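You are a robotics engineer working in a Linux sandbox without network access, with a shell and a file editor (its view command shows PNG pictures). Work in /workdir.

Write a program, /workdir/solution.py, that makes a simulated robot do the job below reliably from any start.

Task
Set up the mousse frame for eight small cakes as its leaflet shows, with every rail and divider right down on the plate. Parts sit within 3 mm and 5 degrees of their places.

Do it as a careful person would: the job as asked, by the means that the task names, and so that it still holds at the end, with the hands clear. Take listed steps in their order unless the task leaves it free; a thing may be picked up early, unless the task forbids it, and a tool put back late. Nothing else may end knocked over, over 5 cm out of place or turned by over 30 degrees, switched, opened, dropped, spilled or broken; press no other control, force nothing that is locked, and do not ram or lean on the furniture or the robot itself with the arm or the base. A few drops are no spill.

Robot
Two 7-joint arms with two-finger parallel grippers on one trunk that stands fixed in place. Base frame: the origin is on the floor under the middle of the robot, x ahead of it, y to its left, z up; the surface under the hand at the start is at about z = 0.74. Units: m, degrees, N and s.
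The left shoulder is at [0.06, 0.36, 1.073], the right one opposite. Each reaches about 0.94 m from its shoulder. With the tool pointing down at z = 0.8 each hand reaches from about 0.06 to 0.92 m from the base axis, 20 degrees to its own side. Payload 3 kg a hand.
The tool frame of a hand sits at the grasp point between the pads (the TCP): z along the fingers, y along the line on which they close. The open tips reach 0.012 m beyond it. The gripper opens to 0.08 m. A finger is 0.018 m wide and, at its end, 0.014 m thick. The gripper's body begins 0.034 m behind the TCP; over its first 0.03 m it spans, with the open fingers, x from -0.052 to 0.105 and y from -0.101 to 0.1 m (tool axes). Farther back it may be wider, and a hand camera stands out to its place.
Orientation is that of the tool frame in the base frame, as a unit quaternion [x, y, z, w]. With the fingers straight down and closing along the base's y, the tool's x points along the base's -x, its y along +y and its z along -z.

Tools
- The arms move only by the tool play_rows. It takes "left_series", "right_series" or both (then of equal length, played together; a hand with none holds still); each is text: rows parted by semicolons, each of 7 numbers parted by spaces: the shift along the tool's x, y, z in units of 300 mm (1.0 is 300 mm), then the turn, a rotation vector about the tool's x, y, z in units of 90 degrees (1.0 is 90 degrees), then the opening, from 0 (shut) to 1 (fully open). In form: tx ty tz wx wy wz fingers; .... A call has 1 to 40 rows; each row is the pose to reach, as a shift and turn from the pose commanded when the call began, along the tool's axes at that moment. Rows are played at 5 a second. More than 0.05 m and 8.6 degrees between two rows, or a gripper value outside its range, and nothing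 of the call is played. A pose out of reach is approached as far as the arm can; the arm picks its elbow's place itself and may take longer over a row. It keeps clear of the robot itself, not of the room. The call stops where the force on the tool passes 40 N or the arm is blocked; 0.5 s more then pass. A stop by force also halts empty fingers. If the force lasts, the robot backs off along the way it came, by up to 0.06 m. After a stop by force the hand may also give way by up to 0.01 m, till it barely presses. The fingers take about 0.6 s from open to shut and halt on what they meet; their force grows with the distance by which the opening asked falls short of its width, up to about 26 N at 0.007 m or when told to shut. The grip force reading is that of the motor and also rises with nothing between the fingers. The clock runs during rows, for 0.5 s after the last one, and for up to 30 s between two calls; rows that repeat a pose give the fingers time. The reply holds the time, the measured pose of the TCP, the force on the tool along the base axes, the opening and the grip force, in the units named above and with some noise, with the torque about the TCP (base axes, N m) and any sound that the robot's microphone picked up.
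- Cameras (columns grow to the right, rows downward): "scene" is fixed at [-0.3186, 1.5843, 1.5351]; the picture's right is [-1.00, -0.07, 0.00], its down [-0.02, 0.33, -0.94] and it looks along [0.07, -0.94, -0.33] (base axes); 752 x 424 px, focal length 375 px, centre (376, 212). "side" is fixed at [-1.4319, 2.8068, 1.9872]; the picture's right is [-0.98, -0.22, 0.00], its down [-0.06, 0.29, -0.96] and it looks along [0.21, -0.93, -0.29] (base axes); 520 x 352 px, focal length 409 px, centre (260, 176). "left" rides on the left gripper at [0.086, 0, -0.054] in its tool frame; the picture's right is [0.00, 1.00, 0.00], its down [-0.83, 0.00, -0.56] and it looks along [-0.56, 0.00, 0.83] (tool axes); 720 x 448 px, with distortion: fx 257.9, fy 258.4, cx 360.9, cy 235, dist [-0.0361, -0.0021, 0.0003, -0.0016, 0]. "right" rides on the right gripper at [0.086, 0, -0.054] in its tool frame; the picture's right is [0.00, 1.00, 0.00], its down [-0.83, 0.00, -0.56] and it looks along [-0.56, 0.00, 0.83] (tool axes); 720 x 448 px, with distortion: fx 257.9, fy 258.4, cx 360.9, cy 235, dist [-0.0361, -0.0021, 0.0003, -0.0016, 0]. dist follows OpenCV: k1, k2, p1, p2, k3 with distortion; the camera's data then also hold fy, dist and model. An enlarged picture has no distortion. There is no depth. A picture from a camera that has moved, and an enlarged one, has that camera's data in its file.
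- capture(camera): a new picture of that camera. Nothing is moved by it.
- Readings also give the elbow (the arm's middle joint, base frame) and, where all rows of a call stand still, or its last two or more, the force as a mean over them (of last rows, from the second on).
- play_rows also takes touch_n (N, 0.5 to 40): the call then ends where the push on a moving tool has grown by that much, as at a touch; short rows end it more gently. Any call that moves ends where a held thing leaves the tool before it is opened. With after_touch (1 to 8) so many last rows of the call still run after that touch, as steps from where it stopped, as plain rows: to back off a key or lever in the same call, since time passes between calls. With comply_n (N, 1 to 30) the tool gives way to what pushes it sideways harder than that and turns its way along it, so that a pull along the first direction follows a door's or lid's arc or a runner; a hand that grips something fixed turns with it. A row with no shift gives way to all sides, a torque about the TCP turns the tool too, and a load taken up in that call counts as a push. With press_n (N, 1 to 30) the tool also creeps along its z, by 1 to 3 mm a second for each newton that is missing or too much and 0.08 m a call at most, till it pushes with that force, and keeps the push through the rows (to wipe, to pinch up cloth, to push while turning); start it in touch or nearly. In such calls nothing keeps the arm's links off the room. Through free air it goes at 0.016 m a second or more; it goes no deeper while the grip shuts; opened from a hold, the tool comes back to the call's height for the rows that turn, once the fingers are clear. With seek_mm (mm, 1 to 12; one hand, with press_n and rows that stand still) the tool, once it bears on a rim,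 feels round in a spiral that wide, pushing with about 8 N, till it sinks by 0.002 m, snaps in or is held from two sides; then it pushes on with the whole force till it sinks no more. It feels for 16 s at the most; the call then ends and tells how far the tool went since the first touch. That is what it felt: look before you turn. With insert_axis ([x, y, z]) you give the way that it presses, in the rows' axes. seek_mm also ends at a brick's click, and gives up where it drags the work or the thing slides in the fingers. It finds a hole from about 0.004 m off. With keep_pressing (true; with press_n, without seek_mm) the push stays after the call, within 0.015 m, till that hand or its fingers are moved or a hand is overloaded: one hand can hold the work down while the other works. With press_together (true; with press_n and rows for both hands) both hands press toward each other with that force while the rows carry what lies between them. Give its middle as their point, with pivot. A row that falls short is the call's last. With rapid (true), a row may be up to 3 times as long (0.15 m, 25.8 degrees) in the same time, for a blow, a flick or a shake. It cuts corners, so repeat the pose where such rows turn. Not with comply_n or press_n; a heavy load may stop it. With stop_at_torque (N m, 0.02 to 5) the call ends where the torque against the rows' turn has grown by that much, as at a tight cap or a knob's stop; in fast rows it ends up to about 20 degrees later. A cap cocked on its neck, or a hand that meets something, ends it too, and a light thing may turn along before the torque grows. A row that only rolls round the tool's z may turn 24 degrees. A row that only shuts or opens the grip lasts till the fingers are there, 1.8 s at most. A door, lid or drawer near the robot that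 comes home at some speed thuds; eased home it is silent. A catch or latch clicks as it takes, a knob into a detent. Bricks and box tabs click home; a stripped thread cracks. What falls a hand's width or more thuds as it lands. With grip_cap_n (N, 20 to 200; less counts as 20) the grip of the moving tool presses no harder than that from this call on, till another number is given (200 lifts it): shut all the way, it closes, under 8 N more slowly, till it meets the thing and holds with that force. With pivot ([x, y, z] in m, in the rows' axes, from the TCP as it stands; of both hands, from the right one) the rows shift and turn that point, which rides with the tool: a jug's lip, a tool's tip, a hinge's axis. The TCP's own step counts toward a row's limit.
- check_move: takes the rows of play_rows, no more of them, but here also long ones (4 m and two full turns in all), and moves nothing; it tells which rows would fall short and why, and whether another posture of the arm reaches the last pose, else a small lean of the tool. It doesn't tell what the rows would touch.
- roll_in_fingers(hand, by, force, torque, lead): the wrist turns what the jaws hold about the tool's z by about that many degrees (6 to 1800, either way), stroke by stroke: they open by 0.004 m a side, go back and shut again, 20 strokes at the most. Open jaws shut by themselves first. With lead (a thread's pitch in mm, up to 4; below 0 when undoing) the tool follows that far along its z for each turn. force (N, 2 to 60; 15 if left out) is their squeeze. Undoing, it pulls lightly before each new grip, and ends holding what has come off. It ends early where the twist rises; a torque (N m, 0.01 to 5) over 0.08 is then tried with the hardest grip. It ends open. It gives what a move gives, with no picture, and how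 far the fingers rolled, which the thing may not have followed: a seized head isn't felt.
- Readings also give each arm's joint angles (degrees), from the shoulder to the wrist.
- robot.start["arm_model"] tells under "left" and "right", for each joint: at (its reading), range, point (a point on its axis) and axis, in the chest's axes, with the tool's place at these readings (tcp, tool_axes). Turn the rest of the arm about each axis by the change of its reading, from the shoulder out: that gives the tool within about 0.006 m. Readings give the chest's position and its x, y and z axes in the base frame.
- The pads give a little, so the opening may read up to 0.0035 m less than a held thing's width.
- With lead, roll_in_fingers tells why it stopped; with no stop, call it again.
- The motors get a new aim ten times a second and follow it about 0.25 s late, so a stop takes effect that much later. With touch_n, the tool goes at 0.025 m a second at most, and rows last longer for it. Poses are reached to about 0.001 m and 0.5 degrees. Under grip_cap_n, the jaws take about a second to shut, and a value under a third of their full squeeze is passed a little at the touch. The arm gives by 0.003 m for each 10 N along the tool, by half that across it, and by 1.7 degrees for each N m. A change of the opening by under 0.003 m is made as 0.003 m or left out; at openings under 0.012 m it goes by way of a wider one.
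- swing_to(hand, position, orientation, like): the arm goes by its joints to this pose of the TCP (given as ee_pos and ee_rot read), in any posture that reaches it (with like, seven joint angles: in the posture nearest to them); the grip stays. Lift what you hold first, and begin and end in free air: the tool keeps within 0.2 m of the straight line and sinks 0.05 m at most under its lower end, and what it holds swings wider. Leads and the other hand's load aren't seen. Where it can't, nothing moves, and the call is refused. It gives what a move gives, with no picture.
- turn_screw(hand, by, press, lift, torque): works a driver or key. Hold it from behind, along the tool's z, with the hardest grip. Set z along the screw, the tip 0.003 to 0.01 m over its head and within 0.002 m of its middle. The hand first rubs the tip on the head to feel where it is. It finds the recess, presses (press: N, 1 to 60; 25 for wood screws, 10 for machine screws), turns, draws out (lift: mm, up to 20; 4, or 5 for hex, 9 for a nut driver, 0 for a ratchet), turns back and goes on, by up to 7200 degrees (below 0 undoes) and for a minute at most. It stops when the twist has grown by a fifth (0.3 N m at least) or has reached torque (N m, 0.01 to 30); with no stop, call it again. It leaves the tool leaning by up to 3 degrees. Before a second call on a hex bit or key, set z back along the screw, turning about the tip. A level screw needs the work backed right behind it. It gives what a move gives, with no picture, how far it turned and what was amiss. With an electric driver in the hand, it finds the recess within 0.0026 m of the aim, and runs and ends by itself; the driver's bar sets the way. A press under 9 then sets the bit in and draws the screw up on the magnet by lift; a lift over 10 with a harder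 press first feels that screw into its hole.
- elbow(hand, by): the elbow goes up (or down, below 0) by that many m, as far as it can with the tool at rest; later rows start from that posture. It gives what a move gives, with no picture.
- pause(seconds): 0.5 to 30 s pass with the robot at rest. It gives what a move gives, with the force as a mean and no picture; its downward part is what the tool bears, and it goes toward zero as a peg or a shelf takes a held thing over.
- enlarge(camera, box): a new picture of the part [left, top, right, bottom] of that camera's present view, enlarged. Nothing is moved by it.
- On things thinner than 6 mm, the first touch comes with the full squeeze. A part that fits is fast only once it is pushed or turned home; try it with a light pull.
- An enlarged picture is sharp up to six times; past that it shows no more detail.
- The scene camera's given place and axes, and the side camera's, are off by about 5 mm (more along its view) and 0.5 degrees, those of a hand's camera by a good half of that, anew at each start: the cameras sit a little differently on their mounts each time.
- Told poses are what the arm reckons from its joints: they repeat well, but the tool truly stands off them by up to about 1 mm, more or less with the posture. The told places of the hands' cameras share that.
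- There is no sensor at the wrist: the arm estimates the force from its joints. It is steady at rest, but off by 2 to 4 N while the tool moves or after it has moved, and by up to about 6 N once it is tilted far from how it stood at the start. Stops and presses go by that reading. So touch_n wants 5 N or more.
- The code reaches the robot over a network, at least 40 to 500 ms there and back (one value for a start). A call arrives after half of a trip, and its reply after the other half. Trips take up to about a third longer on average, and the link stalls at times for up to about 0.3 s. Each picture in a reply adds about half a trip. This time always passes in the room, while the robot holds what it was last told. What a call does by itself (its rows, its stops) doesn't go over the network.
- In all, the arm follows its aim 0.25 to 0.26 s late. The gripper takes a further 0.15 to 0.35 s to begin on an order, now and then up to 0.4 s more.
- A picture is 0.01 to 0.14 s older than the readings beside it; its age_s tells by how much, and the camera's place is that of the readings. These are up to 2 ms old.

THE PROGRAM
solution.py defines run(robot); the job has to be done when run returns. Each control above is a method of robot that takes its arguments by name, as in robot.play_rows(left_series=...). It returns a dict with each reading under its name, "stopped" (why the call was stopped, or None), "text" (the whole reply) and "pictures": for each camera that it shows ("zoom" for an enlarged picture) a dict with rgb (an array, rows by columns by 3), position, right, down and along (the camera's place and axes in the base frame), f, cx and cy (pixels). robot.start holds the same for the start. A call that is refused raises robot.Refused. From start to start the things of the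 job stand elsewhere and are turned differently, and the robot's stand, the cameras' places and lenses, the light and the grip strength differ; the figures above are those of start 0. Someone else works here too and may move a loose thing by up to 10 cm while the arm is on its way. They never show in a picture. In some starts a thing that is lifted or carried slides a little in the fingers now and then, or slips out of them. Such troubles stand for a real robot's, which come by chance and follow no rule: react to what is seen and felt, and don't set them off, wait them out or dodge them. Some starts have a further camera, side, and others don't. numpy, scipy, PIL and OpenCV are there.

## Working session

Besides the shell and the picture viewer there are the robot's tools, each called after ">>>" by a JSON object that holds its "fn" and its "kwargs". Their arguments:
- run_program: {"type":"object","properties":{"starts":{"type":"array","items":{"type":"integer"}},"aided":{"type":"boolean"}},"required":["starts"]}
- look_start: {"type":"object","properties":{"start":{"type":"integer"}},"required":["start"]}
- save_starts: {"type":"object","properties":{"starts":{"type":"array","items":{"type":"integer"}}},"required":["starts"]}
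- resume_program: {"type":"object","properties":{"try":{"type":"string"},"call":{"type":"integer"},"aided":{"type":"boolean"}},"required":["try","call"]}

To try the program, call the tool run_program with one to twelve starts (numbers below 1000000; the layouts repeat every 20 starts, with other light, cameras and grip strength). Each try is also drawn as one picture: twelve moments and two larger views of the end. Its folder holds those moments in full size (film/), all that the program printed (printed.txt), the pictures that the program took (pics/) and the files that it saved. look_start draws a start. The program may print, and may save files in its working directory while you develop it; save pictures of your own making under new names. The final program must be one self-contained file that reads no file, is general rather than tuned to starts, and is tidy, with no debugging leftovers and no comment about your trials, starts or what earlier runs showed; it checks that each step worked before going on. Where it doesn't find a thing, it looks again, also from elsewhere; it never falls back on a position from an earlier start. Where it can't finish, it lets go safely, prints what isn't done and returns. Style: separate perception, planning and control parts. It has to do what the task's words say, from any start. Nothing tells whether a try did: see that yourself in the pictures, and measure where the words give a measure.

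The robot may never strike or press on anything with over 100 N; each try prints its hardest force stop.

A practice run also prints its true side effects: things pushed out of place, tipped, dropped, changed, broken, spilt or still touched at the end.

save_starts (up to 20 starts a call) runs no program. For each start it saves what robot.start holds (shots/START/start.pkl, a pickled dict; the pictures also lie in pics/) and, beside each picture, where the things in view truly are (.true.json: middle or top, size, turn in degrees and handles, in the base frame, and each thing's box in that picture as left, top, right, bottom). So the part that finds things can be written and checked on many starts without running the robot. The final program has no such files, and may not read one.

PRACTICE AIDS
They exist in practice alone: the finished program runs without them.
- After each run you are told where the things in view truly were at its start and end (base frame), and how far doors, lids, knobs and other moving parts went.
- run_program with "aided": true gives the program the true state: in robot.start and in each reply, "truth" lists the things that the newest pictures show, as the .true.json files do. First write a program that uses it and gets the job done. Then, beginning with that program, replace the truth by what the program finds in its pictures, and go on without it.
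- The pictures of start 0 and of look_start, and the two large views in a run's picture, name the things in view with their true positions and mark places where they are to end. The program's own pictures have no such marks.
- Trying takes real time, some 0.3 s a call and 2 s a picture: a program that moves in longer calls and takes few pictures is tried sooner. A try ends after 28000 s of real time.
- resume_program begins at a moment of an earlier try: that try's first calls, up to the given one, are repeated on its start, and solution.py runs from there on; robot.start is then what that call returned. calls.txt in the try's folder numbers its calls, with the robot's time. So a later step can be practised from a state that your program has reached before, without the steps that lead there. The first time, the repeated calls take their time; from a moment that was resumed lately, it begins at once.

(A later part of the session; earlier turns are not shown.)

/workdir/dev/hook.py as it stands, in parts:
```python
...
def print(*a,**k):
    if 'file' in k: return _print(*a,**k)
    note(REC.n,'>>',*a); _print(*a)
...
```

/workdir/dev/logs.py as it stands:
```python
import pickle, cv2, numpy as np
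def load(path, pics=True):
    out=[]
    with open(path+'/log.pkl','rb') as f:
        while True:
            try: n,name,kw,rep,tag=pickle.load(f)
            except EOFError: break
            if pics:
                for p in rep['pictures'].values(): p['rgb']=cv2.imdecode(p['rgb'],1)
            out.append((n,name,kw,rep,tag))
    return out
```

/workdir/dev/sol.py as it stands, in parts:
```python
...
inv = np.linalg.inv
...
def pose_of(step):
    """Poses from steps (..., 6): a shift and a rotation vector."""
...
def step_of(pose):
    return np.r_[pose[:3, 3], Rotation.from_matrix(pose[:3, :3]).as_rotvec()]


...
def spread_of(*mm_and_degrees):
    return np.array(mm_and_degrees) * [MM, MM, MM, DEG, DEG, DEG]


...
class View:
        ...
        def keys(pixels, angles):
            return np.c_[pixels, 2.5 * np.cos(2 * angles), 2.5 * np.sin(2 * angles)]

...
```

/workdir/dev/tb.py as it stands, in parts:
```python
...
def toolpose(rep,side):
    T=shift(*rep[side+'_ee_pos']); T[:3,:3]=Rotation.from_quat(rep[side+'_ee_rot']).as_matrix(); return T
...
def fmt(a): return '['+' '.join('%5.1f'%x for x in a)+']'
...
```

```bash
cd /workdir/dev; python - <<'E'
from tb import *
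L=load('/workdir/runs/010_start8',False); ref=None
for n,name,kw,rep,tag in L[:100]:
    if n<48: continue
    if 'right_ee_pos' not in rep:
        if n<64: print(n,name,list(rep.keys())[:6], [np.round(p['position'],4) for p in rep['pictures'].values()])
        continue
    T=toolpose(rep,'right')
    if 'right_series' in kw: ref=T
    if ref is not None: print(n,name,rep['time_s'],fmt(step_of(inv(ref)@T)/spread_of(1,1,1,1,1,1)),rep['right_joint angles'])
E
```

```text
49 check_move ['stopped', 'text', 'every row is in reach', 'truth', 'pictures'] []
50 play_rows 76.9 [  0.0   0.0   0.0   0.0   0.0   0.0] [79.1, -37.3, -51.1, 161.5, -18.4, 22.2, -30.5]
51 capture ['stopped', 'text', 'taken', 'truth', 'pictures'] [array([0.3746, 0.1184, 0.8889])]
52 enlarge ['stopped', 'text', '2.40 times; it has an f, cx and cy of its own', 'truth', 'pictures'] [array([ 0.3662, -0.196 ,  1.0267])]
53 play_rows 80.4 [  0.4   0.1  -0.4   0.1  -0.1   0.1] [79.0, -37.4, -51.0, 161.6, -18.5, 22.2, -30.4]
54 play_rows 81.4 [  0.4   0.1  -0.4   0.1  -0.1   0.1] [79.0, -37.4, -51.0, 161.6, -18.5, 22.2, -30.4]
55 play_rows 82.5 [  0.3  -0.0  -0.3   0.1  -0.1   0.1] [79.0, -37.4, -51.0, 161.6, -18.5, 22.2, -30.4]
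56 play_rows 83.5 [  0.3   0.1  -0.3   0.1  -0.1   0.1] [79.0, -37.4, -51.0, 161.6, -18.5, 22.2, -30.4]
57 play_rows 84.8 [  0.4  -0.0  -0.3   0.1  -0.1   0.1] [79.0, -37.4, -51.0, 161.6, -18.5, 22.2, -30.4]
58 play_rows 86.0 [  0.3  -0.0  -0.3   0.1  -0.1   0.1] [79.0, -37.4, -51.0, 161.6, -18.4, 22.2, -30.4]
59 check_move ['stopped', 'text', 'every row is in reach', 'truth', 'pictures'] []
60 play_rows 87.7 [  0.4  -0.0  -0.3   0.1  -0.1   0.1] [79.0, -37.4, -51.0, 161.6, -18.5, 22.2, -30.4]
61 capture ['stopped', 'text', 'taken', 'truth', 'pictures'] [array([0.3746, 0.1169, 0.8885])]
62 enlarge ['stopped', 'text', '2.39 times; it has an f, cx and cy of its own', 'truth', 'pictures'] [array([ 0.366 , -0.1963,  1.0266])]
63 play_rows 91.0 [  0.4  -0.0  -0.3   0.1  -0.1   0.1] [79.0, -37.3, -51.0, 161.6, -18.5, 22.2, -30.4]
64 play_rows 92.0 [  0.4  -0.0  -0.3   0.1  -0.1   0.1] [79.0, -37.4, -51.0, 161.6, -18.5, 22.2, -30.4]
65 play_rows 93.0 [  0.3   0.1  -0.3   0.1  -0.1   0.1] [79.0, -37.4, -51.0, 161.6, -18.5, 22.2, -30.4]
66 play_rows 94.1 [  0.4   0.1  -0.4   0.1  -0.1   0.1] [79.0, -37.4, -51.0, 161.6, -18.5, 22.2, -30.4]
67 play_rows 95.8 [  0.3   0.1  -0.3   0.1  -0.1   0.1] [79.0, -37.4, -51.0, 161.6, -18.5, 22.2, -30.4]
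68 play_rows 97.5 [  0.4   0.1  -0.4   0.1  -0.1   0.1] [79.0, -37.4, -51.0, 161.6, -18.4, 22.2, -30.4]
69 play_rows 98.7 [  0.4   0.1  -0.4   0.1  -0.1   0.1] [79.0, -37.4, -51.0, 161.6, -18.4, 22.2, -30.4]
70 play_rows 100.5 [  0.4  -0.1  -0.3   0.1  -0.1   0.1] [79.0, -37.4, -51.0, 161.6, -18.4, 22.2, -30.4]
75 play_rows 105.5 [  0.1   0.0  -0.2   0.1  -0.1   0.1] [79.0, -37.3, -51.0, 161.6, -18.4, 22.1, -30.4]
77 play_rows 107.3 [  0.3   0.2  -0.4   0.1  -0.1   0.1] [79.0, -37.3, -50.9, 161.6, -18.4, 22.1, -30.4]
78 play_rows 109.5 [  0.4   0.1  -0.4   0.1  -0.1   0.1] [79.0, -37.3, -51.0, 161.6, -18.4, 22.1, -30.4]
79 play_rows 110.9 [  0.4   0.1  -0.4   0.1  -0.1   0.1] [79.0, -37.4, -51.0, 161.6, -18.4, 22.2, -30.4]
80 play_rows 112.5 [  0.3  -0.0  -0.3   0.1  -0.1   0.1] [79.0, -37.4, -51.0, 161.6, -18.4, 22.2, -30.4]
82 play_rows 116.0 [  0.4   0.1  -0.4   0.1  -0.1   0.1] [79.0, -37.4, -50.9, 161.6, -18.4, 22.2, -30.4]
85 play_rows 119.2 [  0.4   0.1  -0.4   0.1  -0.1   0.1] [79.0, -37.3, -50.9, 161.6, -18.4, 22.1, -30.4]
86 play_rows 120.2 [  0.3  -0.0  -0.3   0.1  -0.1   0.1] [79.0, -37.4, -50.9, 161.6, -18.4, 22.1, -30.4]
87 play_rows 121.2 [  0.4  -0.0  -0.3   0.1  -0.1   0.1] [79.0, -37.3, -50.9, 161.6, -18.4, 22.2, -30.4]
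88 play_rows 122.1 [  0.4   0.1  -0.4   0.1  -0.1   0.1] [79.0, -37.4, -51.0, 161.6, -18.4, 22.1, -30.4]
89 play_rows 123.9 [  0.4   0.1  -0.4   0.1  -0.1   0.1] [79.0, -37.3, -50.9, 161.6, -18.4, 22.1, -30.4]
90 play_rows 125.8 [  0.4   0.1  -0.4   0.1  -0.1   0.1] [79.0, -37.3, -50.9, 161.6, -18.4, 22.1, -30.4]
91 play_rows 127.2 [  0.4   0.1  -0.4   0.1  -0.1   0.1] [79.0, -37.3, -50.9, 161.6, -18.4, 22.1, -30.4]
92 play_rows 129.0 [  0.3  -0.0  -0.3   0.1  -0.1   0.1] [79.0, -37.4, -51.0, 161.6, -18.4, 22.1, -30.4]
97 play_rows 134.2 [  0.2   0.1  -0.3   0.1  -0.1   0.1] [79.0, -37.3, -50.9, 161.6, -18.4, 22.1, -30.4]
99 play_rows 136.0 [  0.3   0.1  -0.3   0.1  -0.1   0.1] [79.0, -37.3, -50.9, 161.6, -18.4, 22.1, -30.4]
```

```bash
cd /workdir/dev; cat > cmd.py <<'E'
from tb import *
run,side=sys.argv[1:3]
L=load('/workdir/runs/'+run,False); C=toolpose(L[0][3],side); last=None
for n,name,kw,rep,tag in L[1:int(sys.argv[3])]:
    if name!='play_rows': continue
    T=toolpose(rep,side)
    if side+'_series' in kw:
        rows=np.array([[float(x) for x in q.split()] for q in kw[side+'_series'].split(';')])
        C=C@pose_of(rows[-1,:6]*np.repeat([0.3,np.pi/2],3))
        print(n,len(rows),'move',fmt(rows[-1,:6]*np.repeat([300,90],3)),'err',fmt(step_of(inv(C)@T)/spread_of(1,1,1,1,1,1)),'STOP' if rep['stopped'] else ''); last=n
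        if rep['stopped']: C=T
    elif last: print('   later'+' '*39,fmt(step_of(inv(C)@T)/spread_of(1,1,1,1,1,1))); last=None
E
python cmd.py 010_start8 left 95
```

```text
2 5 move [ 41.4 -104.5  19.5  -0.0  22.2   0.1] err [  0.3  -0.1   0.3  -0.2   0.0  -0.0] 
   later                                        [  0.2  -0.1   0.2  -0.1   0.1  -0.0]
8 8 move [145.9 219.8  46.0   0.2 -22.3  -0.0] err [ -0.3  -0.4   0.5   0.1  -0.2   0.2] 
   later                                        [  0.0  -0.4   0.0  -0.1   0.0   0.0]
25 8 move [-114.3 -173.9 162.3  -0.3  20.5  -0.2] err [  0.3  -0.3   0.5  -0.1  -0.1   0.0] 
28 14 move [ 29.7 -91.3  35.5 -11.2 -19.5  69.6] err [  0.0  -0.3  -0.1   0.1   0.0   0.0] 
31 14 move [-117.6   0.5 -19.4  11.0  19.1 -69.5] err [  0.2  -0.1   0.6  -0.1   0.1   0.1] 
34 11 move [ 34.4  92.5  37.6   7.3 -20.7 -44.8] err [  0.2  -0.2   0.2   0.0   0.1  -0.1] 
37 10 move [ 19.4  30.4   6.1   6.8 -13.3  44.9] err [  0.7   0.1  -0.2   0.2   0.1   0.1] 
41 7 move [  7.3 210.4  50.6   2.6  15.6  19.2] err [  0.5   0.3   0.2  -0.1   0.0   0.0] 
43 1 move [  0.0  -0.4  15.4   0.5  -0.2   0.2] err [  0.8   0.0   0.4  -0.1   0.0  -0.3] 
44 4 move [ -0.2   0.3  33.8  -0.0   0.0   0.3] err [  0.1   0.3   0.0  -0.1  -0.0   0.1] 
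45 1 move [ -0.0  -0.0  -0.0   0.0   0.0   0.0] err [  0.1   0.3  -0.1  -0.1  -0.0   0.1] 
46 4 move [ -0.2  -0.2 -67.2   0.0   0.0   0.0] err [  0.3  -0.4   0.3  -0.0  -0.0   0.1] 
48 10 move [-103.9 -185.5   1.3  -0.4   0.1 -38.3] err [  0.4  -0.3   0.1  -0.0   0.1   0.2] 
   later                                        [  0.2   0.4   0.3  -0.0  -0.0   0.2]
53 3 move [ -0.4  -0.5  40.6   0.3  -0.2  -0.3] err [  0.7  -0.1  -0.1  -0.3   0.1   0.0] 
54 1 move [ -0.3  -0.1   0.1   0.2  -0.0   0.2] err [ -0.1  -0.2   0.0  -0.0   0.2  -0.1] 
55 1 move [  0.8   0.0  -0.1  -0.2  -0.1   0.1] err [  0.2   0.5  -0.3  -0.1  -0.0   0.3] 
56 1 move [ -0.3  -0.7   0.2   0.1   0.3  -0.3] err [ -0.2  -0.1  -0.1  -0.2  -0.2   0.0] 
57 5 move [  0.5   0.7  24.3   0.1   0.2   0.2] err [ -0.6  -0.3 -19.2  -0.4  -0.4  -0.3] STOP
58 2 move [  0.2   0.2 -30.4   0.2   0.2   0.4] err [ -0.0  -0.2  -0.8   0.4   0.5   0.1] 
60 3 move [  0.2   0.0 -15.2  -0.4  -0.5  -0.1] err [  0.2   0.1  -0.3   0.3   0.3   0.2] 
63 3 move [ -0.5   0.8  40.7  -0.4  -2.2  -0.1] err [  0.3  -0.0  -0.2   0.1   0.5   0.3] 
64 1 move [  0.1  -0.1  -0.1   0.2  -0.2  -0.0] err [  0.4   0.2  -0.6   0.5   0.3   0.3] 
65 1 move [ -0.1  -0.3   0.4  -0.4   0.3  -0.0] err [  0.4   0.3  -0.6   0.2   0.5   0.3] 
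66 1 move [ -0.0  -0.0   0.0   0.2  -0.2  -0.0] err [  0.7   0.4  -0.5   0.1   0.2   0.3] 
67 5 move [  0.9  -0.3  24.3   0.2   0.3  -0.0] err [  0.5   0.1  -1.7   0.4   0.3   0.3] 
68 1 move [ -0.0  -0.0   0.0   0.0   0.0  -0.0] err [  0.6   0.1  -0.6   0.4   0.4   0.3] 
69 1 move [  0.0  -0.0   0.0   0.0   0.0   0.0] err [  0.6   0.1  -0.6   0.4   0.4   0.3] 
70 5 move [ -4.2  -0.2 -108.9   0.0   0.0   0.0] err [  0.4   0.9  -0.2   0.3   0.4   0.4] 
75 8 move [-52.9 238.9  62.8   0.7   2.1  38.1] err [ -0.1   0.3   0.6   0.2   0.2   0.2] 
77 1 move [ -0.4   0.5  17.0   0.7  -0.1   0.2] err [ -0.7  -0.3   0.4   0.6  -0.1   0.1] 
78 4 move [  0.8   0.7  34.3  -0.3   0.2   0.2] err [ -0.9  -0.5   1.2   0.5   0.0  -0.1] 
79 1 move [ -0.0   0.0   0.0  -0.0  -0.0  -0.0] err [ -0.7  -0.5   1.1   0.5   0.0   0.4] 
80 4 move [  0.1  -0.4 -67.3   0.0   0.0  -0.0] err [ -0.2   0.1   0.9   0.5   0.0   0.4] 
82 12 move [-137.4 -262.8   1.8  -0.4  -0.2 -38.3] err [  0.7  -0.2  -0.5   0.3   0.3   0.5] 
85 3 move [  0.6   0.3  40.4  -0.3   0.1  -0.3] err [  0.7  -0.1  -1.1   0.4   0.3   0.3] 
86 1 move [  0.2  -0.2   0.7  -0.1   0.0   0.3] err [  0.5   0.4  -1.4   0.5   0.3   0.0] 
87 1 move [  0.3  -0.5   0.3  -0.1   0.0   0.3] err [  0.4  -0.4  -1.2   0.2   0.2   0.2] 
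88 1 move [  0.1   0.8  -0.2   0.3   0.1  -0.2] err [  0.1   0.1  -0.7   0.3   0.2   0.4] 
89 5 move [  0.2  -0.6  24.1  -0.1   0.0  -0.2] err [  0.8   0.0  -2.2   0.5   0.2   0.5] 
90 1 move [ -0.0  -0.0   0.0   0.0   0.0  -0.0] err [  0.8   0.0  -2.2   0.5   0.2   0.5] 
91 1 move [ -0.0  -0.0   0.0   0.0   0.0  -0.0] err [  0.8   0.0  -2.2   0.5   0.2   0.5] 
92 5 move [  0.1   0.5 -109.2   0.0   0.0  -0.0] err [ -0.1   0.3  -1.3   0.1   0.3  -0.0] 
```

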